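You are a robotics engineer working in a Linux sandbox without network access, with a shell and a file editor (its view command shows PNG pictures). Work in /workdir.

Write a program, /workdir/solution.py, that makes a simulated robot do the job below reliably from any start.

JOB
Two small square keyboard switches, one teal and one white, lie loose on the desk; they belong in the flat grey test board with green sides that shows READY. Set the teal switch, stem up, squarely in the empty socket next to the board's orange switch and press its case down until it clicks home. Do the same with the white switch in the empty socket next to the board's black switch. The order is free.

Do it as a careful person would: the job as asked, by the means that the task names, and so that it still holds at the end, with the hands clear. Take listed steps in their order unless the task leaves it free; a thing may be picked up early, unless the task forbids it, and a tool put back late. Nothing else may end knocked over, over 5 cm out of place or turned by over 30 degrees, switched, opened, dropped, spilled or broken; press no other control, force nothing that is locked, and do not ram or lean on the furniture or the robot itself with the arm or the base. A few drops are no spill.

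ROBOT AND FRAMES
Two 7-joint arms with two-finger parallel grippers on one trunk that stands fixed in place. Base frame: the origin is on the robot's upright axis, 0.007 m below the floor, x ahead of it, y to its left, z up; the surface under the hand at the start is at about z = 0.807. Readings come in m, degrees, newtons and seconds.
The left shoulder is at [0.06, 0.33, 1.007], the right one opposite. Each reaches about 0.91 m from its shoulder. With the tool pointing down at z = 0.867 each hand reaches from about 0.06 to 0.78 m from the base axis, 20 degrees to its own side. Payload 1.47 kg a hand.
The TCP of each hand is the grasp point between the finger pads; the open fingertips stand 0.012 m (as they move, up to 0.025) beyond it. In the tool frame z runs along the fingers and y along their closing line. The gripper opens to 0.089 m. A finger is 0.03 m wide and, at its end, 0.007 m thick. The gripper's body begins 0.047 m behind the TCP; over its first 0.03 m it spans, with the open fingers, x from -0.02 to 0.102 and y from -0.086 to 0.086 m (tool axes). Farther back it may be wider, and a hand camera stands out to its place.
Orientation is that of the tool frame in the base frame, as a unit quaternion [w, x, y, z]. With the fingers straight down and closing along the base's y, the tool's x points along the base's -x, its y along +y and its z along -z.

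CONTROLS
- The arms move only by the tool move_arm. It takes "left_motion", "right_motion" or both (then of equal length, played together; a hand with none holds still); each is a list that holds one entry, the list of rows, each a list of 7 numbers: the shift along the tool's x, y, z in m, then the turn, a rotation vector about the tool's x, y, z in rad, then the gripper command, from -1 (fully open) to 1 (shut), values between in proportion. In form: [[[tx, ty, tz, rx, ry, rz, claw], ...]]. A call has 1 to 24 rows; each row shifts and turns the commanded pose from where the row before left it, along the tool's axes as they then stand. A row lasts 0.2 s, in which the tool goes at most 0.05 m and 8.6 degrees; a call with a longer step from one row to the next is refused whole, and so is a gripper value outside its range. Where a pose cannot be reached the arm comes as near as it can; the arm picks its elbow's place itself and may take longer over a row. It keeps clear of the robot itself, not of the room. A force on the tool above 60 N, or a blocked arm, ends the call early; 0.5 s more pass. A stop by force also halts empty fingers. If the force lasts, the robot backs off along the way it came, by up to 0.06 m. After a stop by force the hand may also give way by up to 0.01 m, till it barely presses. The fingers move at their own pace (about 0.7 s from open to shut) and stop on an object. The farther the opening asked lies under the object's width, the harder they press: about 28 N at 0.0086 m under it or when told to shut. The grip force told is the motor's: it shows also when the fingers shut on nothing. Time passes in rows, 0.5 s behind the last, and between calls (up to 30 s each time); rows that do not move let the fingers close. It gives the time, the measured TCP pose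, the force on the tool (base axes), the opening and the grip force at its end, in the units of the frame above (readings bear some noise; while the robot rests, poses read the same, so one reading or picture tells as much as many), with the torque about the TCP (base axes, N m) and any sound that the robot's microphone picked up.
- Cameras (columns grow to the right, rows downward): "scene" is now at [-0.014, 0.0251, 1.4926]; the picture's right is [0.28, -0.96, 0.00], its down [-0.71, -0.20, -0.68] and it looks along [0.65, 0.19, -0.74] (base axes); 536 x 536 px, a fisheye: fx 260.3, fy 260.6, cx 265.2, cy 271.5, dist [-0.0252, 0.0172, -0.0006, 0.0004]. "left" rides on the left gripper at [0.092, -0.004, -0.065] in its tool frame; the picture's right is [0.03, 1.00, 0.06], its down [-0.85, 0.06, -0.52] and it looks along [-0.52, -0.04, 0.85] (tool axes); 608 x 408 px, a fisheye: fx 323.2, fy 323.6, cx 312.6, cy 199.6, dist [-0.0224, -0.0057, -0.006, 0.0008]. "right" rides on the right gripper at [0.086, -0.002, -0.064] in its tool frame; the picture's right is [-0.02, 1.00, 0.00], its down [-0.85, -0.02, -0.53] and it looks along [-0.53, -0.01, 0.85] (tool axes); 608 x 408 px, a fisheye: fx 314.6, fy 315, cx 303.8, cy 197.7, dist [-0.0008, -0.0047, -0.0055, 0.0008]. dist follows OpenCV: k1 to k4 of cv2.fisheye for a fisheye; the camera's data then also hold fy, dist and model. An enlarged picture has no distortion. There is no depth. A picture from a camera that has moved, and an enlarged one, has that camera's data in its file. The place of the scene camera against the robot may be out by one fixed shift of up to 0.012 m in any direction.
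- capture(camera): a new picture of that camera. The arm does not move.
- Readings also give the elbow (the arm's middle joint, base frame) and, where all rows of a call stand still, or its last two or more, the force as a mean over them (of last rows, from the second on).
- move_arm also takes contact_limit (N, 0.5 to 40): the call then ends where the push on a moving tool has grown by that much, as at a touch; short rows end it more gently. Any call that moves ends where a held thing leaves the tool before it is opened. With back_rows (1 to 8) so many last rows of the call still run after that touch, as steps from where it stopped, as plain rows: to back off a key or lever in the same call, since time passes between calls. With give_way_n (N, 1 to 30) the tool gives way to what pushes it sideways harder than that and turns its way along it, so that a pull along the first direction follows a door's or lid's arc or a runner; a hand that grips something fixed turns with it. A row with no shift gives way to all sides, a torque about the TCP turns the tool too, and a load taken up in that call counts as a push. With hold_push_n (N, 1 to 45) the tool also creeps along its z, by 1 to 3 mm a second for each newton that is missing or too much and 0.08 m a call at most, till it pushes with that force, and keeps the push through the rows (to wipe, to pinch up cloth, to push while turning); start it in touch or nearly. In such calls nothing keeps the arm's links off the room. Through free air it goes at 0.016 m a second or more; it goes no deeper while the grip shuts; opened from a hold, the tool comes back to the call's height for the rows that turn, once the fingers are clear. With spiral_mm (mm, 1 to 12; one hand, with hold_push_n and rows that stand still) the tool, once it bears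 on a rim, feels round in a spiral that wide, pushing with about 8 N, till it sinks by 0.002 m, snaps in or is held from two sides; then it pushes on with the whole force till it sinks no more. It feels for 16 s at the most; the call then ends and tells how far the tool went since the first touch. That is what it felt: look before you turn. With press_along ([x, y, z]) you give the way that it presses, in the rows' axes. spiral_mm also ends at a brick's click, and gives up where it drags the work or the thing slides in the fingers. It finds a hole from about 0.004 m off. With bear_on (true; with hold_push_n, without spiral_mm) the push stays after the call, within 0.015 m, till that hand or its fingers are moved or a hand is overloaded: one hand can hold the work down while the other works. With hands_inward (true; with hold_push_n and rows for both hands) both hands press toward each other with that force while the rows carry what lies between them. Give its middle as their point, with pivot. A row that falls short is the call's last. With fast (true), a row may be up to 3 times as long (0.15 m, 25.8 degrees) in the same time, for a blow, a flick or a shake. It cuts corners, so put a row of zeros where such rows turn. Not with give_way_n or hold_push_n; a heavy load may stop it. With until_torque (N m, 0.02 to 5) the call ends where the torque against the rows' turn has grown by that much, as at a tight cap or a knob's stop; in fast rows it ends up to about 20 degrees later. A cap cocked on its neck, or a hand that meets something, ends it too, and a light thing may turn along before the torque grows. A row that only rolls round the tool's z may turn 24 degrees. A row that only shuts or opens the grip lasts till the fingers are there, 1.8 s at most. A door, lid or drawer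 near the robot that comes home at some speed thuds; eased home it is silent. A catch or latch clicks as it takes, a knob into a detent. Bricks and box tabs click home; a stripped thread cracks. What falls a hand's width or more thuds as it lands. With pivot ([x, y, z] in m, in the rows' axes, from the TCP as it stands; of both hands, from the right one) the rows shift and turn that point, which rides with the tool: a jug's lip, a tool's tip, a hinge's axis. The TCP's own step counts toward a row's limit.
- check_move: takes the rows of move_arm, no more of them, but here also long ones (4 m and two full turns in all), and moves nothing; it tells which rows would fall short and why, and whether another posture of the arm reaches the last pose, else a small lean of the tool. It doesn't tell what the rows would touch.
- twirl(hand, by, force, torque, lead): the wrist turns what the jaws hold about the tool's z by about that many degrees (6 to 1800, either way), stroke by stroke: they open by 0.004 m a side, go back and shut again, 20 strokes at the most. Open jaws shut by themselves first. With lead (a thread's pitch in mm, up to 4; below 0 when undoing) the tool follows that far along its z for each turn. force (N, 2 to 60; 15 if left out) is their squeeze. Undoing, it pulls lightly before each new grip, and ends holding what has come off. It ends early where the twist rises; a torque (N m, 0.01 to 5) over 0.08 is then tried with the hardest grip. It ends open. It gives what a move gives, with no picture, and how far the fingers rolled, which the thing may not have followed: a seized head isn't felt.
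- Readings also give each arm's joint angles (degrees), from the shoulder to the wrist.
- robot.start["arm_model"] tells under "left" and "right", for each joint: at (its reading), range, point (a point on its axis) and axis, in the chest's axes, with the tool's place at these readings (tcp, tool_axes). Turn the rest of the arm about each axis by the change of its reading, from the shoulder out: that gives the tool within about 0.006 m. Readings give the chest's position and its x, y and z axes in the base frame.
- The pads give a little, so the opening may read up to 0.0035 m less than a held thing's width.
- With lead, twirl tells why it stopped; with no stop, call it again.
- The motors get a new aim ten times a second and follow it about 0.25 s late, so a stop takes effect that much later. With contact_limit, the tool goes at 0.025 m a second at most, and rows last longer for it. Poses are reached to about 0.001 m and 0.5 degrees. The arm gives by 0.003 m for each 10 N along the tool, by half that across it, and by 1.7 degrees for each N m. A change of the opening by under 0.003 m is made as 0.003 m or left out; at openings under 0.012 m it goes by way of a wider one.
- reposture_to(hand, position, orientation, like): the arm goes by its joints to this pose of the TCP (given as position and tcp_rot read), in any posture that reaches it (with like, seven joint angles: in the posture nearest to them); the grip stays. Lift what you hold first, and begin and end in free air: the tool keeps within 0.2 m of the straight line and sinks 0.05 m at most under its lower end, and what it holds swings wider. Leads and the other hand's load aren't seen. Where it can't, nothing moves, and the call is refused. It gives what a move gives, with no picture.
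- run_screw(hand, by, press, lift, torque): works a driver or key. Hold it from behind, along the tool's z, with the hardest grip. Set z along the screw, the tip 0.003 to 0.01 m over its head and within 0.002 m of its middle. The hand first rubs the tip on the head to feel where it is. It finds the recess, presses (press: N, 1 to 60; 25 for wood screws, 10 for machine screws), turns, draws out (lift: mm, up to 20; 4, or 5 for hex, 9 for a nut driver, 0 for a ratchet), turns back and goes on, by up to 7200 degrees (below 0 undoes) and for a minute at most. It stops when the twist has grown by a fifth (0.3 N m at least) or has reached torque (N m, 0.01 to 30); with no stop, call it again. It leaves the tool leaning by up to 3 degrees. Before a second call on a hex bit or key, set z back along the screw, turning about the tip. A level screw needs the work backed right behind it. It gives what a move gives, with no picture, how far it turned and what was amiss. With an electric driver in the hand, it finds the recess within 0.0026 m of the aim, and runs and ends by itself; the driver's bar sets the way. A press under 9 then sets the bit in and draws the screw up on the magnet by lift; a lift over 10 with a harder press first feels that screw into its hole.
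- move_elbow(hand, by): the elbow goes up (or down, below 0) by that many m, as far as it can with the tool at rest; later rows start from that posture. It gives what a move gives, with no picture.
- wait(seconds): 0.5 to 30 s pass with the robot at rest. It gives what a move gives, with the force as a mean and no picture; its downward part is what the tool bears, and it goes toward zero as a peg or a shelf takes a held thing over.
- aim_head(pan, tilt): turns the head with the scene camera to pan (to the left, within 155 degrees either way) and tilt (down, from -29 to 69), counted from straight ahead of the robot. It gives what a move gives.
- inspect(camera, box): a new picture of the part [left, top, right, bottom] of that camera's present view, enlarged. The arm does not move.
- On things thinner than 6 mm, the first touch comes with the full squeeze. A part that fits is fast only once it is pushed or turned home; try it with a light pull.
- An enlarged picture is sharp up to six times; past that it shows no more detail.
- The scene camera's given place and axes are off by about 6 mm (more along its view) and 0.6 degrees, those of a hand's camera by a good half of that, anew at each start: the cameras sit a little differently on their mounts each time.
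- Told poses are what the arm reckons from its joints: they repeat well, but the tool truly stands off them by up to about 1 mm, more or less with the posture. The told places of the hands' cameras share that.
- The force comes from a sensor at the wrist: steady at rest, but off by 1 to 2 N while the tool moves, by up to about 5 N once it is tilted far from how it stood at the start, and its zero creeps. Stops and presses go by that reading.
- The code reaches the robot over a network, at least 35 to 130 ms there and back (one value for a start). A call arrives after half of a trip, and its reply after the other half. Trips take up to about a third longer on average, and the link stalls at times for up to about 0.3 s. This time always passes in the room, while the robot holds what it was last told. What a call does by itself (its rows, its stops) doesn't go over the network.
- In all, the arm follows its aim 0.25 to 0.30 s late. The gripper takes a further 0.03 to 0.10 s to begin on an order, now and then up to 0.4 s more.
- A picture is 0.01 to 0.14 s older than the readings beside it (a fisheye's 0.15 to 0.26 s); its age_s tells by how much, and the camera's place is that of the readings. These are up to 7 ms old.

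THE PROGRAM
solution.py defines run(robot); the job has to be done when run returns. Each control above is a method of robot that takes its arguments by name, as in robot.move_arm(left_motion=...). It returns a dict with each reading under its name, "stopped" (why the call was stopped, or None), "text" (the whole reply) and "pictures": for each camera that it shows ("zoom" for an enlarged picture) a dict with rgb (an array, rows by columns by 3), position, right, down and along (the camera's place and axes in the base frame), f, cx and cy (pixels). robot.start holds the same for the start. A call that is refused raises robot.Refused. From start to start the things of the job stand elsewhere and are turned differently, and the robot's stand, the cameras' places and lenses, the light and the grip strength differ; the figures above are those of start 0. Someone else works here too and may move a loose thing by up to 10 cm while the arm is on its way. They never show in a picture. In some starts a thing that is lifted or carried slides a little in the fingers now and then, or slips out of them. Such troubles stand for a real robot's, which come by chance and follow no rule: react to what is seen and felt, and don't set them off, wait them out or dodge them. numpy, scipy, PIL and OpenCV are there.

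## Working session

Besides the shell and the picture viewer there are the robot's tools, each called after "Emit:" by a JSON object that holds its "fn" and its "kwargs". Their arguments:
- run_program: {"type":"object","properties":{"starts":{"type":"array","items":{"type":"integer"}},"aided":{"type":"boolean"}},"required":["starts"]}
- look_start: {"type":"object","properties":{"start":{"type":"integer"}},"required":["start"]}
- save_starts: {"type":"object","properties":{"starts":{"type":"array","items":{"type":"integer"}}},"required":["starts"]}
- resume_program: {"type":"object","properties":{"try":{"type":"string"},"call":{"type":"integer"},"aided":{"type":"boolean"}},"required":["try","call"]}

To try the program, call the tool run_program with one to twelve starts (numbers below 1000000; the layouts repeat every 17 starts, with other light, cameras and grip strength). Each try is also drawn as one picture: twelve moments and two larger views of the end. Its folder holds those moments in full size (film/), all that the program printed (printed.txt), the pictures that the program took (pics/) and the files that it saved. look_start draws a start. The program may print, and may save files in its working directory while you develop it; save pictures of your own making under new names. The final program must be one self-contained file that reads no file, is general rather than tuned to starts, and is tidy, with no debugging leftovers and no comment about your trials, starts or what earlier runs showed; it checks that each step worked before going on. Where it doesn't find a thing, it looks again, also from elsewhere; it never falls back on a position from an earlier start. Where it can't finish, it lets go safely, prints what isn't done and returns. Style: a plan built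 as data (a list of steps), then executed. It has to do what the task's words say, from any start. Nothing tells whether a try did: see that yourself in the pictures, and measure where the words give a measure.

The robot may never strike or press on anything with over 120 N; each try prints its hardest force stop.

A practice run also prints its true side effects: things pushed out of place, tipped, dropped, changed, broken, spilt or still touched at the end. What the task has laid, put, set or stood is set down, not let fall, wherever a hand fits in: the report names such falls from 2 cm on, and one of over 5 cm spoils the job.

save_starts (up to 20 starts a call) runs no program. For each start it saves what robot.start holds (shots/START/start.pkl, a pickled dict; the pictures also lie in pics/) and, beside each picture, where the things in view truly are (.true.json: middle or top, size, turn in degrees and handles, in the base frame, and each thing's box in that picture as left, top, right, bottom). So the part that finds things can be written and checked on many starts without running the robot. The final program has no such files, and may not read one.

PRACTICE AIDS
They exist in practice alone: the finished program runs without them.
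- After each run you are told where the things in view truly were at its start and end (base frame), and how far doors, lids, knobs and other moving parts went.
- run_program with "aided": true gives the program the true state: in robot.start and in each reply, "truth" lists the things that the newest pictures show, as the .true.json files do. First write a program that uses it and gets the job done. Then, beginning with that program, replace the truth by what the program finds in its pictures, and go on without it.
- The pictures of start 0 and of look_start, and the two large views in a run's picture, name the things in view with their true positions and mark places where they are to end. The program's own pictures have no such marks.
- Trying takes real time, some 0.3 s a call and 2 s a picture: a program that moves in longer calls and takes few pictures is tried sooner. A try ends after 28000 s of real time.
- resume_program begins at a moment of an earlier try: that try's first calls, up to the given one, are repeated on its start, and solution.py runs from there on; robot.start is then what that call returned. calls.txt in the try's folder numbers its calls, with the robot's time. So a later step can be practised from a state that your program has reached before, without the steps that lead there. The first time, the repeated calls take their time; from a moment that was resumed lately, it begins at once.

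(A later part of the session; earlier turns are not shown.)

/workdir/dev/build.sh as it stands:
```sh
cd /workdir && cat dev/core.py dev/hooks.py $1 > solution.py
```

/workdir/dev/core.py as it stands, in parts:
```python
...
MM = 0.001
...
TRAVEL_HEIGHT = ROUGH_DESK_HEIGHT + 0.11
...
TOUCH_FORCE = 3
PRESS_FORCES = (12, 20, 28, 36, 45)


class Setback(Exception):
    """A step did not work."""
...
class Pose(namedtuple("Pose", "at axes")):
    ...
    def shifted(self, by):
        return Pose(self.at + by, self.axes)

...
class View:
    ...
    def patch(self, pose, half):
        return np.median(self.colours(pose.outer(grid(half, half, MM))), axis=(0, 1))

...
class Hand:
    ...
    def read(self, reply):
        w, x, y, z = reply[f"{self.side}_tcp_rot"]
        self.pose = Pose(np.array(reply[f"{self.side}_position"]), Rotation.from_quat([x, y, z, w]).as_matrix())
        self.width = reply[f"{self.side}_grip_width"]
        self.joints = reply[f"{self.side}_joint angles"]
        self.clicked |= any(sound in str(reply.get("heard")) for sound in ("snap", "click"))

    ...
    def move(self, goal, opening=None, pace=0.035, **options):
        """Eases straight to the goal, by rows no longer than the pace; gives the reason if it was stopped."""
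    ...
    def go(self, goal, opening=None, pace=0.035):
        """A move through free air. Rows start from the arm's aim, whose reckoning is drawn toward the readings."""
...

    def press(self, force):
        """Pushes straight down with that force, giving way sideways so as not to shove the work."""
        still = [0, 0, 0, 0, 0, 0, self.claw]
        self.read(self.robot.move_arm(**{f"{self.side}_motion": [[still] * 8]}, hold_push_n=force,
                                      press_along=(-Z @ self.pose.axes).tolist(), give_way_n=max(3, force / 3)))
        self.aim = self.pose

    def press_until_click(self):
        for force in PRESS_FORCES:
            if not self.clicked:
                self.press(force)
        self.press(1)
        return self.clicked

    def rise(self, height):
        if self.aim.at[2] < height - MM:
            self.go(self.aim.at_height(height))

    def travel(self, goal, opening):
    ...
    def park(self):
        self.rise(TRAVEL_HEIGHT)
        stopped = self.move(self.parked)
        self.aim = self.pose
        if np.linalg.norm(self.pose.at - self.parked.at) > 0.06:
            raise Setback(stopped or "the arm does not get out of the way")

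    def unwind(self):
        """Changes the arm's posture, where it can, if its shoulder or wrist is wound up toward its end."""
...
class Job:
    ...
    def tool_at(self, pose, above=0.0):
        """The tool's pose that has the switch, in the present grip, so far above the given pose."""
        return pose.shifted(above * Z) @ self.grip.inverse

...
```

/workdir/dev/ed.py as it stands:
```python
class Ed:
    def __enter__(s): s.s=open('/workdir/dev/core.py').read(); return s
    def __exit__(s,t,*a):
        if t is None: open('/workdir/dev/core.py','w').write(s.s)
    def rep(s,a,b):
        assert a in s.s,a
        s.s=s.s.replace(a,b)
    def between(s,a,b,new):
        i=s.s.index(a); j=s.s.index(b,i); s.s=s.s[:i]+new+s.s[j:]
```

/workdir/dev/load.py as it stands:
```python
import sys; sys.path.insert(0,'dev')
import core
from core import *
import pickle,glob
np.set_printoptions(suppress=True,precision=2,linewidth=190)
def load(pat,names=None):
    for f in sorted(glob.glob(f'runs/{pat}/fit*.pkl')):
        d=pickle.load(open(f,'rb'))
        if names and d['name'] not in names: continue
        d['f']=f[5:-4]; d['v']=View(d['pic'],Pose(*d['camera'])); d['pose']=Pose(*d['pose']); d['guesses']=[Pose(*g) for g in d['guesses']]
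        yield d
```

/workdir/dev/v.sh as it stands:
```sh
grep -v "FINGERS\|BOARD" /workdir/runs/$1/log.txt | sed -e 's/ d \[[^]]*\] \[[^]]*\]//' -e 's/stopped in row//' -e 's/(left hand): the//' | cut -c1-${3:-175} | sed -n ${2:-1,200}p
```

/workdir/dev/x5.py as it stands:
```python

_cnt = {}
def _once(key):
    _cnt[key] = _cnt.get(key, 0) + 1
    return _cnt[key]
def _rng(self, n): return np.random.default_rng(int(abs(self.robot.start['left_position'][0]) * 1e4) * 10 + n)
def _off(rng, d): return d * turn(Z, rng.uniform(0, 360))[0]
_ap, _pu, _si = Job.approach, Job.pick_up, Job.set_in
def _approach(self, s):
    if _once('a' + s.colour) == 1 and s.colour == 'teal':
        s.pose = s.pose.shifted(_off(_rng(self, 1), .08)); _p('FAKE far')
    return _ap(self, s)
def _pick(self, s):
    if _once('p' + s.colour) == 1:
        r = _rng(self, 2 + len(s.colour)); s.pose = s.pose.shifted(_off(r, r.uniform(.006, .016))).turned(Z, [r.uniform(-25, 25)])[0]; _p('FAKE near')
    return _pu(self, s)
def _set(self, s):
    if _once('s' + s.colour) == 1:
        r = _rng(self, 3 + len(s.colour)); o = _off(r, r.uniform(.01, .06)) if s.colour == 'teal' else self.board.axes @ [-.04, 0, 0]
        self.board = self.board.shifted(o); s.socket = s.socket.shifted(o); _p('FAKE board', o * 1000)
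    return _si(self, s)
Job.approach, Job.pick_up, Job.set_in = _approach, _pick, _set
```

View /workdir/dev/a.png

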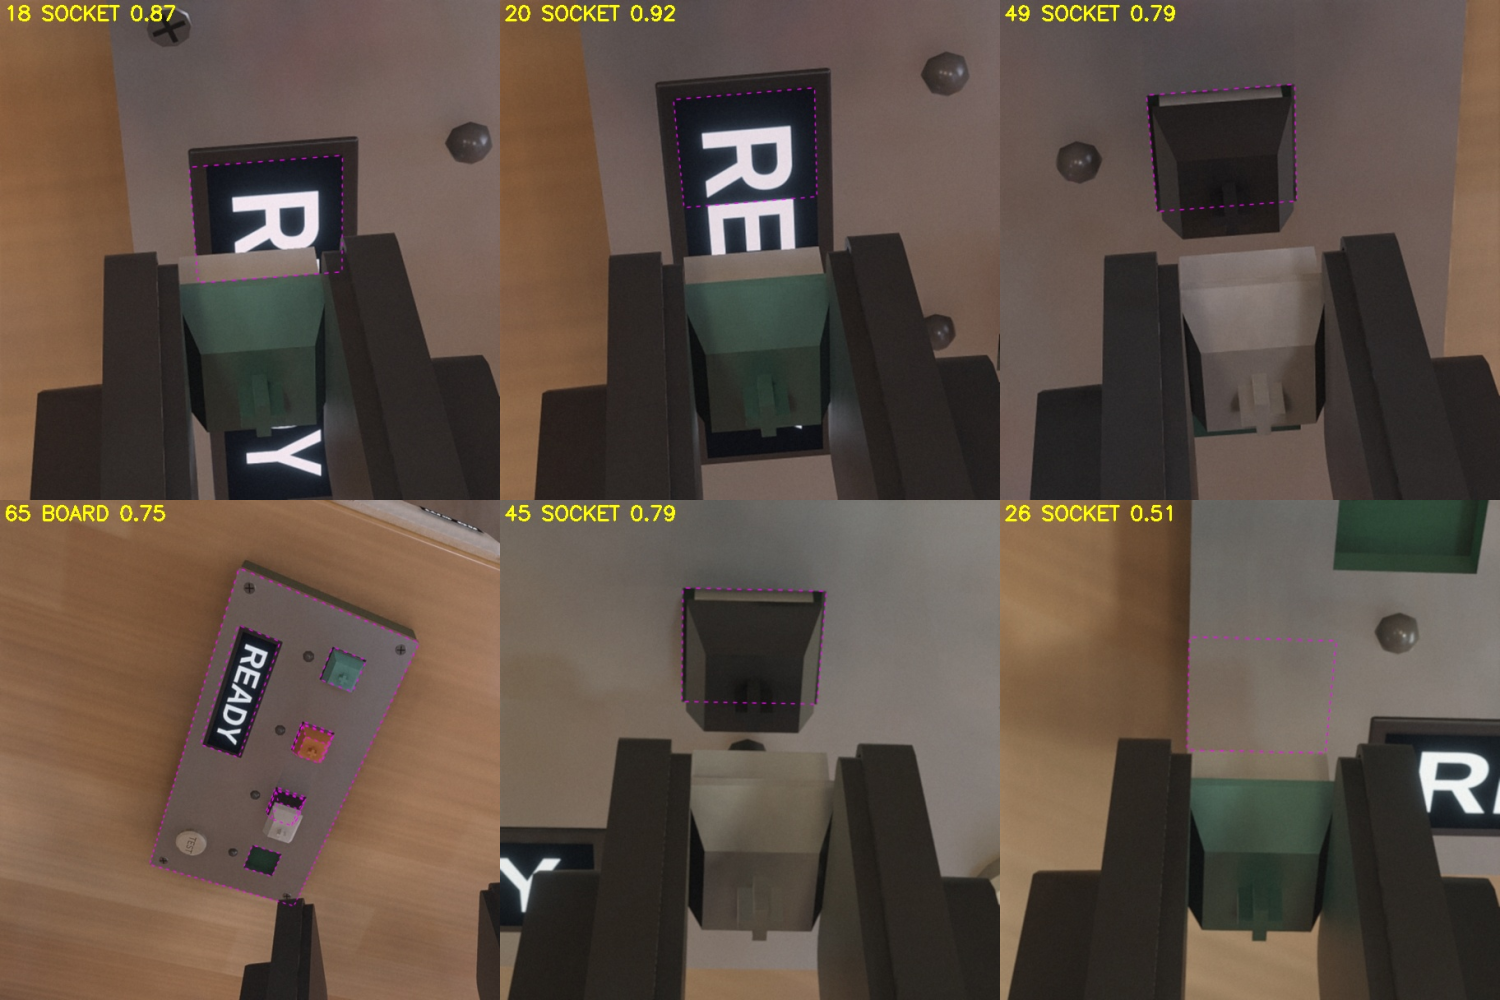

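```bash
cd /workdir && cat > dev/t32.py <<'E'
from load import *
out=[]
for d in load('0[12]*',['SOCKET','BOARD']):
    if d['name']=='BOARD':
        if d['share']>.5: grey=d['v'].patch(d['pose'],40*MM)
        continue
    r,g,b=d['v'].patch(d['pose'],5*MM)/grey
    out.append((2*g/(r+b),g/r,g/b,g,d['share'],d['f']))
out.sort()
for o in out[:22]+out[-3:]: print(np.array(o[:5]),o[5])
print(len(out))
E
python3 dev/t32.py
```

```text
[0.98 0.96 1.   0.3  0.77] 025_start12/fit038
[0.98 1.01 0.95 0.36 0.79] 025_start11/fit049
[0.98 0.84 1.18 0.91 0.54] 025_start12/fit019
[0.99 0.98 0.99 0.97 0.51] 025_start10/fit026
[0.99 1.   0.99 0.32 0.79] 025_start10/fit045
[1.   1.31 0.81 0.99 0.87] 025_start11/fit018
[1.02 1.2  0.88 2.33 0.92] 025_start11/fit022
[1.02 1.21 0.88 2.35 0.92] 025_start11/fit024
[1.02 1.22 0.88 2.31 0.92] 025_start11/fit028
[1.02 1.2  0.89 2.3  0.92] 025_start11/fit026
[1.02 1.21 0.89 2.17 0.92] 025_start11/fit020
[1.19 1.4  1.03 0.56 1.  ] 021_start35/fit074
[1.22 1.4  1.08 0.48 1.  ] 022_start13/fit074
[1.22 1.37 1.1  0.43 1.  ] 022_start13/fit022
[1.22 1.35 1.12 0.38 1.  ] 023_start13/fit031
[1.23 1.4  1.1  0.58 0.88] 014_start38/fit008
[1.23 1.39 1.11 0.4  1.  ] 021_start13/fit022
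[1.24 1.4  1.11 0.42 1.  ] 021_start13/fit030
[1.24 1.41 1.1  0.4  1.  ] 023_start13/fit020
[1.25 1.41 1.13 0.47 0.88] 014_start38/fit016
[1.26 1.59 1.04 0.62 0.78] 010_start13/fit040
[1.26 1.54 1.07 0.53 1.  ] 022_start13/fit045
[1.39 1.68 1.18 0.63 1.  ] 025_start11/fit037
[1.42 1.68 1.22 0.54 0.79] 019_start43/fit115
[1.44 1.67 1.27 0.55 1.  ] 019_start43/fit073
80
```

```bash
cd /workdir/dev && cat > e29.py <<'E'
from ed import Ed
with Ed() as e:
    e.rep('''        if share < 0.78:
            raise Setback("the empty socket is no longer where it was")
''','''        red, green, blue = view.patch(socket, 5 * MM) / self.grey
        if share < 0.8 or green < 0.54 * (red + blue):
            raise Setback("the empty socket with its green floor is no longer where it was")
''')
    e.rep('''            hand.go(self.tool_at(goal, 4 * MM))
''','''            hand.go(self.tool_at(goal, 16 * MM))
''')
    e.rep('''        self.rise(TRAVEL_HEIGHT)
        if goal.at[2] < TRAVEL_HEIGHT:
''','''        self.rise(TRAVEL_HEIGHT)
        self.unwind()
        if goal.at[2] < TRAVEL_HEIGHT:
''')
    e.rep('''            self.hand = way.hand
        self.hand.unwind()
''','''            self.hand = way.hand
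''')
    e.rep('''        self.hands[1].park()
        self.hand.unwind()
''','''        self.hands[1].park()
''')
    e.rep('''                return
            self.aim = self.pose
            if stopped and''','''                return
            if not stopped and self.force > BLOCKED_FORCE:
                raise Setback("the hand met something")
            self.aim = self.pose
            if stopped and''')
    e.rep('''        self.joints = reply''','''        self.force = np.linalg.norm(reply[f"{self.side}_ft_force"])
        self.joints = reply''')
    e.rep('TOUCH_FORCE = 3\n','TOUCH_FORCE = 3\nBLOCKED_FORCE = 7\n')
E
python3 e29.py; cd .. && sh dev/build.sh dev/x5.py; awk 'length>120' dev/core.py
```

```text
(no output)
```

Emit:
{"fn": "run_program", "kwargs": {"starts": [10,11,12], "aided": true}}

```text
start 10: the program ran to its end; ended at 346 s after 211 calls; force stops 0; side effects: none; picture: runs/026_start10/film.png
truly, at the start (base frame, m): hot-swap board middle [0.4, -0.049, 0.814], turned 119.0 degrees; hot-swap switch middle [0.396, -0.074, 0.829], turned 119.0 degrees; hot-swap switch middle [0.377, -0.039, 0.829], turned 119.0 degrees; hot-swap board test button middle [0.393, 0.016, 0.826], slid to -0.0 (shut 0.0, open 0.002); mouse middle [0.6, 0.364, 0.827], turned -101.0 degrees; mouse scroll wheel middle [0.628, 0.352, 0.834], turned to 0.0 degrees (shut 0.0, open 360.0); desk keyboard second control key middle [0.587, 0.511, 0.834], slid to -0.0 (shut 0.0, open 0.004); desk keyboard menu key middle [0.585, 0.534, 0.834], slid to -0.0 (shut 0.0, open 0.004); desk keyboard second shift key middle [0.605, 0.526, 0.833], slid to -0.0 (shut 0.0, open 0.004); hot-swap switch middle [0.45, 0.149, 0.812], turned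 -83.0 degrees; computer glass door middle [0.554, -0.408, 0.929], turned to 0.0 degrees (shut 0.0, open 100.0); desk keyboard enter key middle [0.624, 0.522, 0.833], slid to -0.0 (shut 0.0, open 0.004); hot-swap switch middle [0.544, 0.151, 0.812], turned -85.0 degrees; desk keyboard function key middle [0.584, 0.558, 0.834], slid to -0.0 (shut 0.0, open 0.004); desk keyboard backslash key middle [0.643, 0.517, 0.834], slid to -0.0 (shut 0.0, open 0.004); desk keyboard slash key middle [0.602, 0.562, 0.833], slid to -0.0 (shut 0.0, open 0.004)
truly, at the end (base frame, m): hot-swap board middle [0.4, -0.048, 0.814], turned 118.0 degrees; computer glass door middle [0.554, -0.408, 0.929], turned to 0.0 degrees (shut 0.0, open 100.0); hot-swap switch middle [0.416, -0.108, 0.829], turned -62.0 degrees; hot-swap switch middle [0.397, -0.073, 0.829], turned 118.0 degrees; desk standing height button middle [0.285, -0.157, 0.741], slid to -0.0 (shut 0.0, open 0.002); desk sitting height button middle [0.284, -0.128, 0.741], slid to -0.0 (shut 0.0, open 0.002); hot-swap switch middle [0.378, -0.038, 0.829], turned 118.0 degrees; desk down button middle [0.284, -0.099, 0.741], slid to -0.0 (shut 0.0, open 0.002); mouse middle [0.6, 0.364, 0.827], turned -101.0 degrees; hot-swap board test button middle [0.394, 0.016, 0.826], slid to -0.0 (shut 0.0, open 0.002); hot-swap switch middle [0.359, -0.003, 0.829], turned -62.0 degrees; desk up button middle [0.283, -0.07, 0.741], slid to -0.0 (shut 0.0, open 0.002); desk keyboard second control key middle [0.587, 0.511, 0.834], slid to -0.0 (shut 0.0, open 0.004); desk keyboard menu key middle [0.585, 0.534, 0.834], slid to -0.0 (shut 0.0, open 0.004); wrist rest middle [0.477, 0.635, 0.816], turned -87.0 degrees
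truly, parts that move: hot-swap board test button slides from 0 (shut) to 2 (open) mm: -0 at the start, -0 to -0 on the way, -0 at the end; mouse scroll wheel turns from 0 (shut) to 360 (open) degrees: 0 at the start, 0 to 0 on the way, 0 at the end; desk keyboard second control key slides from 0 (shut) to 4 (open) mm: -0 at the start, -0 to -0 on the way, -0 at the end; desk keyboard menu key slides from 0 (shut) to 4 (open) mm: -0 at the start, -0 to -0 on the way, -0 at the end; desk keyboard second shift key slides from 0 (shut) to 4 (open) mm: -0 at the start, -0 to -0 on the way, -0 at the end; computer glass door turns from 0 (shut) to 100 (open) degrees: 0 at the start, 0 to 0 on the way, 0 at the end; desk keyboard enter key slides from 0 (shut) to 4 (open) mm: -0 at the start, -0 to -0 on the way, -0 at the end; desk keyboard function key slides from 0 (shut) to 4 (open) mm: -0 at the start, -0 to -0 on the way, -0 at the end
Could not go to the teal switch: the camera does not make it out where it was
Could not pick up the teal switch: the fingers met something on the way down
Could not set the teal switch in its socket: the empty socket with its green floor is no longer where it was
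Could not pick up the white switch: the fingers met something on the way down
Could not set the white switch in its socket: the empty socket with its green floor is no longer where it was
Done: seating the teal switch next to the orange one.
Done: seating the white switch next to the black one.
time 345.8 fits 59

start 11: the program ran to its end; ended at 345 s after 247 calls; force stops 0; side effects: none; picture: runs/026_start11/film.png
truly, at the start (base frame, m): hot-swap board middle [0.42, -0.128, 0.805], turned -1.0 degrees; hot-swap switch middle [0.44, -0.114, 0.819], turned -1.0 degrees; hot-swap board test button middle [0.479, -0.155, 0.817], slid to -0.0 (shut 0.0, open 0.002); hot-swap switch middle [0.4, -0.113, 0.819], turned -1.0 degrees; hot-swap switch middle [0.462, 0.107, 0.803], turned -83.0 degrees; hot-swap switch middle [0.546, 0.104, 0.803], turned -84.0 degrees; mouse middle [0.602, 0.324, 0.818], turned -100.0 degrees; mouse scroll wheel middle [0.63, 0.312, 0.825], turned to 0.0 degrees (shut 0.0, open 360.0); desk down button middle [0.288, -0.142, 0.732], slid to -0.0 (shut 0.0, open 0.002); desk sitting height button middle [0.289, -0.171, 0.732], slid to -0.0 (shut 0.0, open 0.002); desk up button middle [0.287, -0.113, 0.732], slid to -0.0 (shut 0.0, open 0.002); computer glass door middle [0.56, -0.449, 0.92], turned to 0.0 degrees (shut 0.0, open 100.0); desk standing height button middle [0.29, -0.2, 0.732], slid to -0.0 (shut 0.0, open 0.002); desk keyboard second control key middle [0.588, 0.47, 0.824], slid to -0.0 (shut 0.0, open 0.004); desk keyboard menu key middle [0.586, 0.494, 0.824], slid to -0.0 (shut 0.0, open 0.004); desk keyboard second shift key middle [0.606, 0.485, 0.824], slid to -0.0 (shut 0.0,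 open 0.004)
truly, at the end (base frame, m): hot-swap board middle [0.413, -0.119, 0.805], turned -2.0 degrees; computer glass door middle [0.56, -0.449, 0.92], turned to 0.0 degrees (shut 0.0, open 100.0); hot-swap switch middle [0.353, -0.102, 0.82], turned -92.0 degrees; hot-swap switch middle [0.393, -0.103, 0.82], turned -2.0 degrees; desk standing height button middle [0.29, -0.2, 0.732], slid to -0.0 (shut 0.0, open 0.002); hot-swap board test button middle [0.472, -0.146, 0.817], slid to -0.0 (shut 0.0, open 0.002); hot-swap switch middle [0.433, -0.105, 0.82], turned -2.0 degrees; desk sitting height button middle [0.289, -0.171, 0.732], slid to -0.0 (shut 0.0, open 0.002); desk down button middle [0.288, -0.142, 0.732], slid to -0.0 (shut 0.0, open 0.002); hot-swap switch middle [0.473, -0.106, 0.82], turned -92.0 degrees; desk up button middle [0.287, -0.113, 0.732], slid to -0.0 (shut 0.0, open 0.002); mouse middle [0.602, 0.324, 0.818], turned -100.0 degrees; desk keyboard second control key middle [0.588, 0.47, 0.824], slid to -0.0 (shut 0.0, open 0.004); wrist rest middle [0.477, 0.593, 0.807], turned -86.0 degrees; desk keyboard menu key middle [0.586, 0.494, 0.824], slid to -0.0 (shut 0.0, open 0.004); desk keyboard function key middle [0.585, 0.517, 0.824], slid to -0.0 (shut 0.0, open 0.004)
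truly, parts that move: hot-swap board test button slides from 0 (shut) to 2 (open) mm: -0 at the start, -0 to -0 on the way, -0 at the end; mouse scroll wheel turns from 0 (shut) to 360 (open) degrees: 0 at the start, 0 to 0 on the way, 0 at the end; desk down button slides from 0 (shut) to 2 (open) mm: -0 at the start, -0 to -0 on the way, -0 at the end; desk sitting height button slides from 0 (shut) to 2 (open) mm: -0 at the start, -0 to -0 on the way, -0 at the end; desk up button slides from 0 (shut) to 2 (open) mm: -0 at the start, -0 to -0 on the way, -0 at the end; computer glass door turns from 0 (shut) to 100 (open) degrees: 0 at the start, 0 to 0 on the way, 0 at the end; desk standing height button slides from 0 (shut) to 2 (open) mm: -0 at the start, -0 to -0 on the way, -0 at the end; desk keyboard second control key slides from 0 (shut) to 4 (open) mm: -0 at the start, -0 to -0 on the way, -0 at the end
Could not go to the teal switch: the camera does not make it out where it was
Could not pick up the teal switch: the fingers met something on the way down
Could not set the teal switch in its socket: the empty socket with its green floor is no longer where it was
Could not set the teal switch in its socket: it slipped out of the fingers
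Could not pick up the white switch: the fingers met something on the way down
Could not set the white switch in its socket: the empty socket with its green floor is no longer where it was
Done: seating the teal switch next to the orange one.
Done: seating the white switch next to the black one.
time 344.9 fits 57

start 12: the program ran to its end; ended at 330 s after 236 calls; force stops 0; side effects: none; picture: runs/026_start12/film.png
truly, at the start (base frame, m): hot-swap board middle [0.464, -0.083, 0.816], turned 147.0 degrees; hot-swap switch middle [0.473, -0.106, 0.83], turned 147.0 degrees; hot-swap switch middle [0.439, -0.085, 0.83], turned 147.0 degrees; hot-swap board test button middle [0.427, -0.029, 0.828], slid to -0.0 (shut 0.0, open 0.002); hot-swap switch middle [0.439, 0.067, 0.814], turned -94.0 degrees; mouse middle [0.592, 0.281, 0.829], turned -105.0 degrees; hot-swap switch middle [0.517, 0.07, 0.814], turned -96.0 degrees; desk keyboard second control key middle [0.591, 0.428, 0.835], slid to -0.0 (shut 0.0, open 0.004); computer glass door middle [0.482, -0.484, 0.931], turned to 0.0 degrees (shut 0.0, open 100.0); desk keyboard menu key middle [0.592, 0.452, 0.835], slid to -0.0 (shut 0.0, open 0.004); desk keyboard second shift key middle [0.61, 0.442, 0.835], slid to -0.0 (shut 0.0, open 0.004); desk keyboard enter key middle [0.629, 0.437, 0.835], slid to -0.0 (shut 0.0, open 0.004); desk keyboard function key middle [0.592, 0.476, 0.835], slid to -0.0 (shut 0.0, open 0.004); desk keyboard backslash key middle [0.648, 0.429, 0.835], slid to -0.0 (shut 0.0, open 0.004); desk keyboard slash key middle [0.611, 0.478, 0.835], slid to -0.0 (shut 0.0, open 0.004); desk keyboard quote key middle [0.63, 0.468, 0.835], slid to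 -0.0 (shut 0.0, open 0.004)
truly, at the end (base frame, m): hot-swap board middle [0.464, -0.083, 0.816], turned 148.0 degrees; computer glass door middle [0.482, -0.484, 0.931], turned to 0.0 degrees (shut 0.0, open 100.0); computer power button middle [0.476, -0.626, 1.066], slid to -0.0 (shut 0.0, open 0.002); desk standing height button middle [0.234, -0.212, 0.743], slid to -0.0 (shut 0.0, open 0.002); hot-swap switch middle [0.439, -0.084, 0.831], turned 148.0 degrees; hot-swap switch middle [0.405, -0.063, 0.831], turned -32.0 degrees; hot-swap switch middle [0.473, -0.106, 0.831], turned 148.0 degrees; hot-swap switch middle [0.506, -0.127, 0.831], turned -33.0 degrees; mouse middle [0.592, 0.281, 0.829], turned -105.0 degrees; desk keyboard second control key middle [0.591, 0.428, 0.835], slid to -0.0 (shut 0.0, open 0.004); wrist rest middle [0.492, 0.561, 0.818], turned -91.0 degrees; desk keyboard menu key middle [0.592, 0.452, 0.835], slid to -0.0 (shut 0.0, open 0.004); hot-swap board test button middle [0.427, -0.029, 0.828], slid to -0.0 (shut 0.0, open 0.002); desk keyboard function key middle [0.592, 0.476, 0.835], slid to -0.0 (shut 0.0, open 0.004); desk keyboard second shift key middle [0.61, 0.442, 0.835], slid to -0.0 (shut 0.0, open 0.004); desk keyboard second alt key middle [0.593, 0.499, 0.835], slid to -0.0 (shut 0.0, open 0.004)
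truly, parts that move: hot-swap board test button slides from 0 (shut) to 2 (open) mm: -0 at the start, -0 to -0 on the way, -0 at the end; desk keyboard second control key slides from 0 (shut) to 4 (open) mm: -0 at the start, -0 to -0 on the way, -0 at the end; computer glass door turns from 0 (shut) to 100 (open) degrees: 0 at the start, 0 to 0 on the way, 0 at the end; desk keyboard menu key slides from 0 (shut) to 4 (open) mm: -0 at the start, -0 to -0 on the way, -0 at the end; desk keyboard second shift key slides from 0 (shut) to 4 (open) mm: -0 at the start, -0 to -0 on the way, -0 at the end; desk keyboard enter key slides from 0 (shut) to 4 (open) mm: -0 at the start, -0 to -0 on the way, -0 at the end; desk keyboard function key slides from 0 (shut) to 4 (open) mm: -0 at the start, -0 to -0 on the way, -0 at the end; desk keyboard backslash key slides from 0 (shut) to 4 (open) mm: -0 at the start, -0 to -0 on the way, -0 at the end
Could not go to the teal switch: the camera does not make it out where it was
Could not pick up the teal switch: the fingers met something on the way down
Could not set the teal switch in its socket: the empty socket with its green floor is no longer where it was
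Could not set the teal switch in its socket: it slipped out of the fingers
Could not pick up the white switch: the fingers met something on the way down
Could not set the white switch in its socket: the empty socket with its green floor is no longer where it was
Done: seating the teal switch next to the orange one.
Done: seating the white switch next to the black one.
time 329.5 fits 65
```

```bash
cd /workdir && for r in 026_start11; do sh dev/v.sh $r 1,2000 250 | sed -e 's/J \[[^]]*\]//' | cut -c1-130 | awk '/SOCKET (1|0.9)/{p=1} /STEP find the b|STEP take|SETBACK/{p=0} p'; done; for r in 026_start10 026_start12; do sh dev/v.sh $r 1,2000 250 | sed -e 's/J \[[^]]*\]//' | cut -c1-130 | awk '/SOCKET (1|0.9)/{p=1} /STEP/{p=0} p'; done
```

```text
  fit36 SOCKET 1.00 at [ 361.6 -112.   815.4] yaw -1.4 tilt 0.7 err [ 1.3 -0.   0.4] yaw -0.4
  fit37 HELD_SWITCH 0.89 at [ 367.6 -111.2  835.2] yaw -1.4 tilt 0.2 err [ 0.6 -0.2  0.4] yaw 0.6 truetilt 0
    143 l 3  200.1 [0.3624, -0.1124, 0.8625] F [0.1, 0.1, 0.0] w 0.0148 28.2   
    144 l 15 CL 203.2 [0.3621, -0.1121, 0.844] F [0.2, -0.1, 0.3] w 0.0148 27.5   13  force on the tool changed by as much as was 
STEP press the teal switch home
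    145 l 8  205.4 [0.3621, -0.1123, 0.8439] F [-1.8, 1.8, 11.0] w 0.0148 27.6   
    146 l 8  207.6 [0.3622, -0.1124, 0.8438] F [-3.6, 4.5, 20.2] w 0.0148 27.7   
    147 l 8  209.8 [0.3623, -0.1129, 0.8435] F [-4.4, 7.4, 28.4] w 0.0148 28.0   
    148 l 8  211.9 [0.362, -0.1124, 0.8426] F [-5.3, 8.1, 34.1] w 0.0152 27.9   snap
    149 l 8  214.1 [0.3588, -0.1069, 0.8425] F [1.7, -1.7, 2.5] w 0.0152 27.6   
STEP release and check the teal switch
    150 l 1  215.1 [0.3586, -0.1065, 0.8414] F [-0.3, 0.2, 0.0] w 0.025 0.0   
    151 l 4  216.5 [0.3585, -0.1071, 0.88] F [-0.1, 0.0, 0.5] w 0.025 0.1   
  fit38 SWITCH 0.88 at [ 359.  -107.1  812.4] yaw -2.4 tilt 0.7 err [ 0.9 -0.1  0.6] yaw -0.4 truetilt 0
  fit54 SOCKET 1.00 at [ 479.2 -111.4  815.5] yaw -2.2 tilt 0.7 err [ 1.7 -0.3  0.5] yaw -0.2
  fit55 HELD_SWITCH 0.87 at [ 484.9 -110.4  835.8] yaw -1.7 tilt 0.2 err [ 0.9 -0.3  1. ] yaw 0.3 truetilt 0
    233 l 2  317.4 [0.4809, -0.1109, 0.8626] F [-0.1, -0.1, -0.3] w 0.0148 28.2   
    234 l 15 CL 320.5 [0.481, -0.1116, 0.844] F [0.1, -0.1, 0.2] w 0.0148 27.7   13  force on the tool changed by as much as was a
STEP press the white switch home
    235 l 8  322.7 [0.4809, -0.112, 0.8439] F [-3.0, 3.2, 13.0] w 0.0148 28.1   
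    236 l 8  324.9 [0.4809, -0.112, 0.8439] F [-4.4, 4.2, 19.7] w 0.0148 27.8   
    237 l 8  327.1 [0.4809, -0.112, 0.8439] F [-6.8, 6.0, 27.8] w 0.0148 27.7   
    238 l 8  329.2 [0.481, -0.112, 0.8438] F [-8.4, 7.7, 35.4] w 0.0148 27.5   
    239 l 8  331.4 [0.4804, -0.1118, 0.8424] F [-8.8, 8.7, 44.2] w 0.0152 27.9   snap
    240 l 8  333.6 [0.4751, -0.1057, 0.8424] F [1.9, -1.2, 3.0] w 0.0152 28.3   
STEP release and check the white switch
    241 l 1  334.6 [0.4739, -0.1061, 0.8419] F [0.3, -1.1, 2.2] w 0.025 0.2   
    242 l 4  335.9 [0.4742, -0.1058, 0.8791] F [0.5, 0.0, -0.5] w 0.0254 0.1   
  fit56 SWITCH 0.85 at [ 474.7 -106.1  812.7] yaw -1.9 tilt 0.6 err [ 1.7 -0.1  0.9] yaw 0.1 truetilt 0
  fit38 SOCKET 1.00 at [ 415.3 -108.6  824.1] yaw 28.6 tilt 0.7 err [-0.7  0.2  0.1] yaw -0.4
  fit39 HELD_SWITCH 0.86 at [ 420.9 -105.4  844.8] yaw 28.9 tilt 0.2 err [-0.1 -0.4  0. ] yaw -0.1 truetilt 0
    116 l 3  215.2 [0.4155, -0.1086, 0.8711] F [0.1, 0.0, -0.3] w 0.0147 26.9   
    117 l 15 CL 218.4 [0.4157, -0.1087, 0.8531] F [0.1, -0.1, -0.1] w 0.0147 27.1   13  force on the tool changed by as much as wa
  fit56 SOCKET 1.00 at [358.5  -2.2 824.2] yaw 28.3 tilt 0.8 err [-0.1  0.9  0.2] yaw 0.3
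  fit57 HELD_SWITCH 0.87 at [362.4   0.2 844.2] yaw 28.5 tilt 0.1 err [0.4 0.2 0.4] yaw 0.5 truetilt 0
    201 l 2  327.4 [0.3583, -0.003, 0.8698] F [0.2, 0.3, -0.5] w 0.0147 26.9   
    202 l 15 CL 330.6 [0.3587, -0.0026, 0.8528] F [-0.1, 0.1, 0.1] w 0.0147 27.2   12  force on the tool changed by as much as was
  fit44 SOCKET 1.00 at [ 506.4 -127.8  826.4] yaw 57.3 tilt 0.6 err [0.3 0.5 0.4] yaw 0.3
  fit45 HELD_SWITCH 0.81 at [ 510.  -123.4  845.6] yaw 57.4 tilt 0.3 err [ 0.  -0.4  0.8] yaw 0.4 truetilt 0
    146 l 2  214.1 [0.5068, -0.1269, 0.873] F [-0.1, -0.1, -0.1] w 0.0149 21.5   
    147 l 15 CL 217.4 [0.5065, -0.1265, 0.8536] F [0.1, 0.0, -1.2] w 0.0149 22.1   14  force on the tool changed by as much as was
  fit62 SOCKET 1.00 at [405.6 -62.6 825.9] yaw 57.7 tilt 0.3 err [ 0.4  0.3 -0.1] yaw -0.3
  fit63 HELD_SWITCH 0.81 at [408.6 -58.8 845.3] yaw 57.7 tilt 0.1 err [-0.3  0.2 -0.5] yaw -0.3 truetilt 0
    227 l 2  313.5 [0.4051, -0.063, 0.872] F [0.1, -0.3, 0.1] w 0.0149 21.3   
    228 l 15 CL 316.8 [0.4051, -0.063, 0.8528] F [0.2, -0.5, 0.3] w 0.0149 21.8   14  force on the tool changed by as much as was 
```

```bash
cd /workdir/dev && cat > e30.py <<'E'
from ed import Ed
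with Ed() as e:
    e.between('    def press(self, force):','    def rise(self','''    def press(self, force):
        """Pushes straight down with that force."""
        still = [0, 0, 0, 0, 0, 0, self.claw]
        self.read(self.robot.move_arm(**{f"{self.side}_motion": [[still] * 8]}, hold_push_n=force,
                                      press_along=(-Z @ self.pose.axes).tolist()))
        self.aim = self.pose

    def press_until_click(self):
        """Presses harder by steps, then eases off; tells whether there was a click."""
        for force in PRESS_FORCES:
            if not self.clicked:
                self.press(force)
        if not self.clicked:
            self.move(self.aim.shifted(-LAST_PUSH * Z), pace=MM)
        self.press(1)
        return self.clicked

''')
    e.rep('PRESS_FORCES = (12, 20, 28, 36, 45)\n','PRESS_FORCES = (12, 20, 28, 36, 45)\nLAST_PUSH = 2.5 * MM\n')
E
python3 e30.py; echo "PRESS_FORCES = (12, 20, 28, 36)" > x6.py; cd .. && sh dev/build.sh dev/x6.py; sed -n '/def touch/,/def rise/p' dev/core.py
```

```text
    def touch(self, goal):
        """Feels its way toward the goal, and listens anew for a click; tells whether it met something."""
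        self.clicked = False
        return bool(self.move(goal, pace=2.5 * MM, contact_limit=TOUCH_FORCE))

    def press(self, force):
        """Pushes straight down with that force."""
        still = [0, 0, 0, 0, 0, 0, self.claw]
        self.read(self.robot.move_arm(**{f"{self.side}_motion": [[still] * 8]}, hold_push_n=force,
                                      press_along=(-Z @ self.pose.axes).tolist()))
        self.aim = self.pose

    def press_until_click(self):
        """Presses harder by steps, then eases off; tells whether there was a click."""
        for force in PRESS_FORCES:
            if not self.clicked:
                self.press(force)
        if not self.clicked:
            self.move(self.aim.shifted(-LAST_PUSH * Z), pace=MM)
        self.press(1)
        return self.clicked

    def rise(self, height):
```

Emit:
{"fn": "run_program", "kwargs": {"starts": [11,13], "aided": true}}

```text
start 11: the program ran to its end; ended at 221 s after 167 calls; force stops 0; side effects: none; picture: runs/027_start11/film.png
truly, at the start (base frame, m): hot-swap board middle [0.42, -0.128, 0.805], turned -1.0 degrees; hot-swap switch middle [0.44, -0.114, 0.819], turned -1.0 degrees; hot-swap board test button middle [0.479, -0.155, 0.817], slid to -0.0 (shut 0.0, open 0.002); hot-swap switch middle [0.4, -0.113, 0.819], turned -1.0 degrees; hot-swap switch middle [0.462, 0.107, 0.803], turned -83.0 degrees; hot-swap switch middle [0.546, 0.104, 0.803], turned -84.0 degrees; mouse middle [0.602, 0.324, 0.818], turned -100.0 degrees; mouse scroll wheel middle [0.63, 0.312, 0.825], turned to 0.0 degrees (shut 0.0, open 360.0); desk down button middle [0.288, -0.142, 0.732], slid to -0.0 (shut 0.0, open 0.002); desk sitting height button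 middle [0.289, -0.171, 0.732], slid to -0.0 (shut 0.0, open 0.002); desk up button middle [0.287, -0.113, 0.732], slid to -0.0 (shut 0.0, open 0.002); computer glass door middle [0.56, -0.449, 0.92], turned to 0.0 degrees (shut 0.0, open 100.0); desk standing height button middle [0.29, -0.2, 0.732], slid to -0.0 (shut 0.0, open 0.002); desk keyboard second control key middle [0.588, 0.47, 0.824], slid to -0.0 (shut 0.0, open 0.004); desk keyboard menu key middle [0.586, 0.494, 0.824], slid to -0.0 (shut 0.0, open 0.004); desk keyboard second shift key middle [0.606, 0.485, 0.824], slid to -0.0 (shut 0.0, open 0.004)
truly, at the end (base frame, m): hot-swap board middle [0.421, -0.129, 0.805], turned -1.0 degrees; computer glass door middle [0.56, -0.449, 0.92], turned to 0.0 degrees (shut 0.0, open 100.0); hot-swap switch middle [0.362, -0.113, 0.82], turned -92.0 degrees; hot-swap switch middle [0.402, -0.114, 0.82], turned -1.0 degrees; desk standing height button middle [0.29, -0.2, 0.732], slid to -0.0 (shut 0.0, open 0.002); hot-swap board test button middle [0.481, -0.155, 0.817], slid to -0.0 (shut 0.0, open 0.002); hot-swap switch middle [0.442, -0.114, 0.82], turned -1.0 degrees; desk sitting height button middle [0.289, -0.171, 0.732], slid to -0.0 (shut 0.0, open 0.002); hot-swap switch middle [0.482, -0.115, 0.82], turned -91.0 degrees; desk down button middle [0.288, -0.142, 0.732], slid to -0.0 (shut 0.0, open 0.002); desk up button middle [0.287, -0.113, 0.732], slid to -0.0 (shut 0.0, open 0.002); mouse middle [0.602, 0.324, 0.818], turned -100.0 degrees; desk keyboard second control key middle [0.588, 0.47, 0.824], slid to -0.0 (shut 0.0, open 0.004); wrist rest middle [0.477, 0.593, 0.807], turned -86.0 degrees; desk keyboard menu key middle [0.586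, 0.494, 0.824], slid to -0.0 (shut 0.0, open 0.004); desk keyboard function key middle [0.585, 0.517, 0.824], slid to -0.0 (shut 0.0, open 0.004)
truly, parts that move: hot-swap board test button slides from 0 (shut) to 2 (open) mm: -0 at the start, -0 to -0 on the way, -0 at the end; mouse scroll wheel turns from 0 (shut) to 360 (open) degrees: 0 at the start, 0 to 0 on the way, 0 at the end; desk down button slides from 0 (shut) to 2 (open) mm: -0 at the start, -0 to -0 on the way, -0 at the end; desk sitting height button slides from 0 (shut) to 2 (open) mm: -0 at the start, -0 to -0 on the way, -0 at the end; desk up button slides from 0 (shut) to 2 (open) mm: -0 at the start, -0 to -0 on the way, -0 at the end; computer glass door turns from 0 (shut) to 100 (open) degrees: 0 at the start, 0 to 0 on the way, 0 at the end; desk standing height button slides from 0 (shut) to 2 (open) mm: -0 at the start, -0 to -0 on the way, -0 at the end; desk keyboard second control key slides from 0 (shut) to 4 (open) mm: -0 at the start, -0 to -0 on the way, -0 at the end
Could not set the teal switch in its socket: it slipped out of the fingers
Could not set the white switch in its socket: it slipped out of the fingers
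Could not set the white switch in its socket: it slipped out of the fingers
Done: seating the teal switch next to the orange one.
Done: seating the white switch next to the black one.
time 220.6 fits 37

start 13: the program ran to its end; ended at 179 s after 90 calls; force stops 0; side effects: none; picture: runs/027_start13/film.png
truly, at the start (base frame, m): hot-swap board middle [0.546, -0.118, 0.81], turned 55.0 degrees; hot-swap switch middle [0.522, -0.126, 0.825], turned 55.0 degrees; computer glass door middle [0.739, -0.45, 0.925], turned to 0.0 degrees (shut 0.0, open 100.0); hot-swap switch middle [0.545, -0.093, 0.825], turned 55.0 degrees; hot-swap board test button middle [0.6, -0.083, 0.822], slid to -0.0 (shut 0.0, open 0.002); desk standing height button middle [0.469, -0.201, 0.737], slid to -0.0 (shut 0.0, open 0.002); desk sitting height button middle [0.468, -0.172, 0.737], slid to -0.0 (shut 0.0, open 0.002); desk down button middle [0.467, -0.143, 0.737], slid to -0.0 (shut 0.0, open 0.002); desk up button middle [0.466, -0.114, 0.737], slid to -0.0 (shut 0.0, open 0.002); hot-swap switch middle [0.626, 0.092, 0.808], turned -88.0 degrees; computer power button middle [0.745, -0.592, 1.06], slid to -0.0 (shut 0.0, open 0.002); hot-swap switch middle [0.742, 0.097, 0.808], turned -84.0 degrees
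truly, at the end (base frame, m): hot-swap board middle [0.546, -0.117, 0.81], turned 55.0 degrees; hot-swap switch middle [0.499, -0.157, 0.825], turned -36.0 degrees; hot-swap switch middle [0.522, -0.125, 0.825], turned 55.0 degrees; desk sitting height button middle [0.468, -0.172, 0.737], slid to -0.0 (shut 0.0, open 0.002); desk down button middle [0.467, -0.143, 0.737], slid to -0.0 (shut 0.0, open 0.002); hot-swap switch middle [0.545, -0.092, 0.825], turned 55.0 degrees; desk up button middle [0.466, -0.114, 0.737], slid to -0.0 (shut 0.0, open 0.002)
truly, parts that move: computer glass door turns from 0 (shut) to 100 (open) degrees: 0 at the start, 0 to 0 on the way, 0 at the end; hot-swap board test button slides from 0 (shut) to 2 (open) mm: -0 at the start, -0 to -0 on the way, -0 at the end; desk standing height button slides from 0 (shut) to 2 (open) mm: -0 at the start, -0 to -0 on the way, -0 at the end; desk sitting height button slides from 0 (shut) to 2 (open) mm: -0 at the start, -0 to -0 on the way, -0 at the end; desk down button slides from 0 (shut) to 2 (open) mm: -0 at the start, -0 to -0 on the way, -0 at the end; desk up button slides from 0 (shut) to 2 (open) mm: -0 at the start, -0 to -0 on the way, -0 at the end; computer power button slides from 0 (shut) to 2 (open) mm: -0 at the start, -0 to -0 on the way, -0 at the end; mouse scroll wheel turns from 0 (shut) to 360 (open) degrees: 0 at the start, 0 to 0 on the way, 0 at the end
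Done: seating the teal switch next to the orange one.
Done: seating the white switch next to the black one.
time 178.7 fits 33
```

```bash
cd /workdir && for r in 027_start11 027_start13; do sh dev/v.sh $r 1,2000 250 | sed -e 's/J \[[^]]*\]//' | cut -c1-130 | awk '/SOCKET (1|0.9)/{p=1} /STEP find the b|STEP take|SETBACK/{p=0} p'; done
```

```text
  fit16 SOCKET 1.00 at [ 361.2 -111.9  815.4] yaw -1.5 tilt 0.6 err [0.9 0.1 0.4] yaw -0.5
  fit17 HELD_SWITCH 0.91 at [ 366.2 -111.4  835. ] yaw -1.2 tilt 0.0 err [ 0.2 -0.4  0.2] yaw -0.2 truetilt 0
    63 l 3  86.8 [0.3618, -0.1118, 0.8618] F [0.3, 0.0, 0.3] w 0.0148 27.8   
    64 l 15 CL 90.0 [0.362, -0.1126, 0.8439] F [0.0, -0.1, 0.6] w 0.0148 27.8   13  force on the tool changed by as much as was as
STEP press the teal switch home
    65 l 8  92.1 [0.3622, -0.1131, 0.8438] F [-3.7, 3.8, 12.9] w 0.0148 28.3   
    66 l 8  94.3 [0.3625, -0.1138, 0.8434] F [-4.4, 6.3, 19.7] w 0.0148 28.4   
    67 l 8  96.5 [0.3628, -0.1142, 0.8434] F [-7.4, 10.3, 29.1] w 0.0148 27.9   
    68 l 8  98.7 [0.3626, -0.1138, 0.8424] F [-9.1, 12.9, 34.8] w 0.0148 28.3   snap
    69 l 8  100.9 [0.3618, -0.1131, 0.8426] F [0.1, 0.4, 2.5] w 0.0148 28.5   
STEP release and check the teal switch
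    70 l 1  101.8 [0.3619, -0.1127, 0.8414] F [0.2, -0.5, -0.1] w 0.025 0.2   
    71 l 4  103.2 [0.3614, -0.112, 0.8788] F [0.4, -0.3, -0.1] w 0.025 0.0   
  fit18 SWITCH 0.85 at [ 362.1 -112.8  812. ] yaw -1.8 tilt 0.6 err [ 1.  -0.8  0.2] yaw 0.2 truetilt 0
  fit34 SOCKET 1.00 at [ 482.  -115.3  815.5] yaw -1.3 tilt 0.7 err [ 0.8 -0.3  0.5] yaw -0.3
  fit35 HELD_SWITCH 0.87 at [ 486.9 -113.6  835.6] yaw -0.8 tilt 0.4 err [ 0.9 -0.5  0.8] yaw 0.2 truetilt 0
    153 l 3  193.7 [0.4822, -0.1158, 0.8625] F [-0.1, 0.2, 0.0] w 0.0148 28.0   
    154 l 15 CL 196.8 [0.4826, -0.1157, 0.844] F [0.2, 0.2, 0.5] w 0.0148 28.5   13  force on the tool changed by as much as was a
STEP press the white switch home
    155 l 8  199.0 [0.483, -0.1158, 0.8439] F [-2.7, 2.7, 11.7] w 0.0148 28.3   
    156 l 8  201.1 [0.4834, -0.1159, 0.8438] F [-6.0, 6.0, 19.9] w 0.0148 27.7   
    157 l 8  203.3 [0.4836, -0.1161, 0.8437] F [-9.6, 9.1, 27.9] w 0.0148 28.4   
    158 l 8  205.5 [0.4838, -0.1163, 0.8437] F [-12.9, 12.1, 35.9] w 0.0148 27.6   
    159 l 4  206.9 [0.4853, -0.1177, 0.8427] F [-11.0, 10.3, 37.1] w 0.0152 28.1   snap
    160 l 8  209.1 [0.4831, -0.1155, 0.843] F [0.6, 0.3, 1.1] w 0.0152 27.9   
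STEP release and check the white switch
    161 l 1  210.1 [0.4822, -0.1156, 0.8424] F [0.2, 0.3, 0.1] w 0.0242 0.1   
    162 l 4  211.4 [0.4832, -0.1152, 0.8795] F [0.0, 0.4, 0.2] w 0.0242 0.1   
  fit36 SWITCH 0.84 at [ 483.1 -115.4  812.5] yaw -1.2 tilt 0.6 err [ 1.  -0.4  0.7] yaw -0.2 truetilt 0
  fit22 SOCKET 1.00 at [ 499.3 -158.6  819.7] yaw 55.2 tilt 0.5 err [ 0.  -0.  -0.3] yaw 0.2
  fit23 HELD_SWITCH 0.92 at [ 502.3 -154.2  840.1] yaw 55.0 tilt 0.4 err [ 0.3 -0.2  0.3] yaw -0.0 truetilt 1
    41 l 2  106.5 [0.5, -0.1573, 0.8685] F [0.1, -0.3, 0.0] w 0.0147 28.0   
    42 l 15 CL 109.6 [0.4999, -0.1577, 0.8504] F [0.0, -0.5, 0.6] w 0.0147 28.3   13  force on the tool changed by as much as was 
STEP press the teal switch home
    43 l 8  111.9 [0.5009, -0.1586, 0.8502] F [-2.5, 1.7, 11.8] w 0.0147 27.9   
    44 l 8  114.1 [0.5013, -0.1591, 0.8501] F [-4.6, 4.2, 19.8] w 0.0147 27.2   
    45 l 8  116.4 [0.5021, -0.1599, 0.8498] F [-6.6, 6.6, 27.5] w 0.0147 27.6   
    46 l 8  118.6 [0.5027, -0.1605, 0.8488] F [-8.5, 8.1, 36.0] w 0.015 27.6   snap
    47 l 8  120.9 [0.5005, -0.1585, 0.8489] F [0.3, -2.2, 2.2] w 0.015 27.6   
STEP release and check the teal switch
    48 l 1  121.9 [0.5003, -0.1575, 0.8478] F [0.1, -0.4, 0.1] w 0.0241 0.1   
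    49 l 4  123.3 [0.5004, -0.1573, 0.884] F [0.3, -0.5, -0.1] w 0.0241 0.0   
  fit24 SWITCH 0.82 at [ 499.  -157.7  816.3] yaw 54.3 tilt 0.4 err [ 0.   0.2 -0.5] yaw 0.3 truetilt 0
  fit30 SOCKET 1.00 at [568.1 -59.3 819.5] yaw 55.0 tilt 0.4 err [ 0.   0.9 -0.5] yaw -0.0
  fit31 HELD_SWITCH 0.80 at [571.2 -55.9 841.8] yaw 55.3 tilt 0.4 err [ 0.2  0.1 -1. ] yaw 0.3 truetilt 0
    80 l 3  158.3 [0.5679, -0.0594, 0.866] F [-0.1, -0.6, 0.1] w 0.0147 28.4   
    81 l 15 CL 161.5 [0.5683, -0.0595, 0.8475] F [-0.1, -0.5, 0.7] w 0.0147 27.5   13  force on the tool changed by as much as was
STEP press the white switch home
    82 l 8  163.8 [0.5694, -0.0603, 0.8473] F [-3.4, 1.3, 12.2] w 0.0147 28.3   
    83 l 8  166.0 [0.5701, -0.0609, 0.8463] F [-6.6, 2.4, 20.0] w 0.0147 27.8   snap
    84 l 8  168.2 [0.5683, -0.0593, 0.8464] F [0.6, -1.3, 0.8] w 0.0147 27.4   
STEP release and check the white switch
    85 l 1  169.3 [0.5682, -0.0592, 0.8462] F [-0.1, -0.8, -0.1] w 0.0248 0.1   
    86 l 4  170.7 [0.5684, -0.0596, 0.8844] F [-0.1, -0.8, -0.3] w 0.0248 0.1   
  fit32 SWITCH 0.82 at [568.6 -59.  816.5] yaw 55.2 tilt 0.2 err [ 0.6 -0.1 -0.3] yaw 0.2 truetilt 0
```

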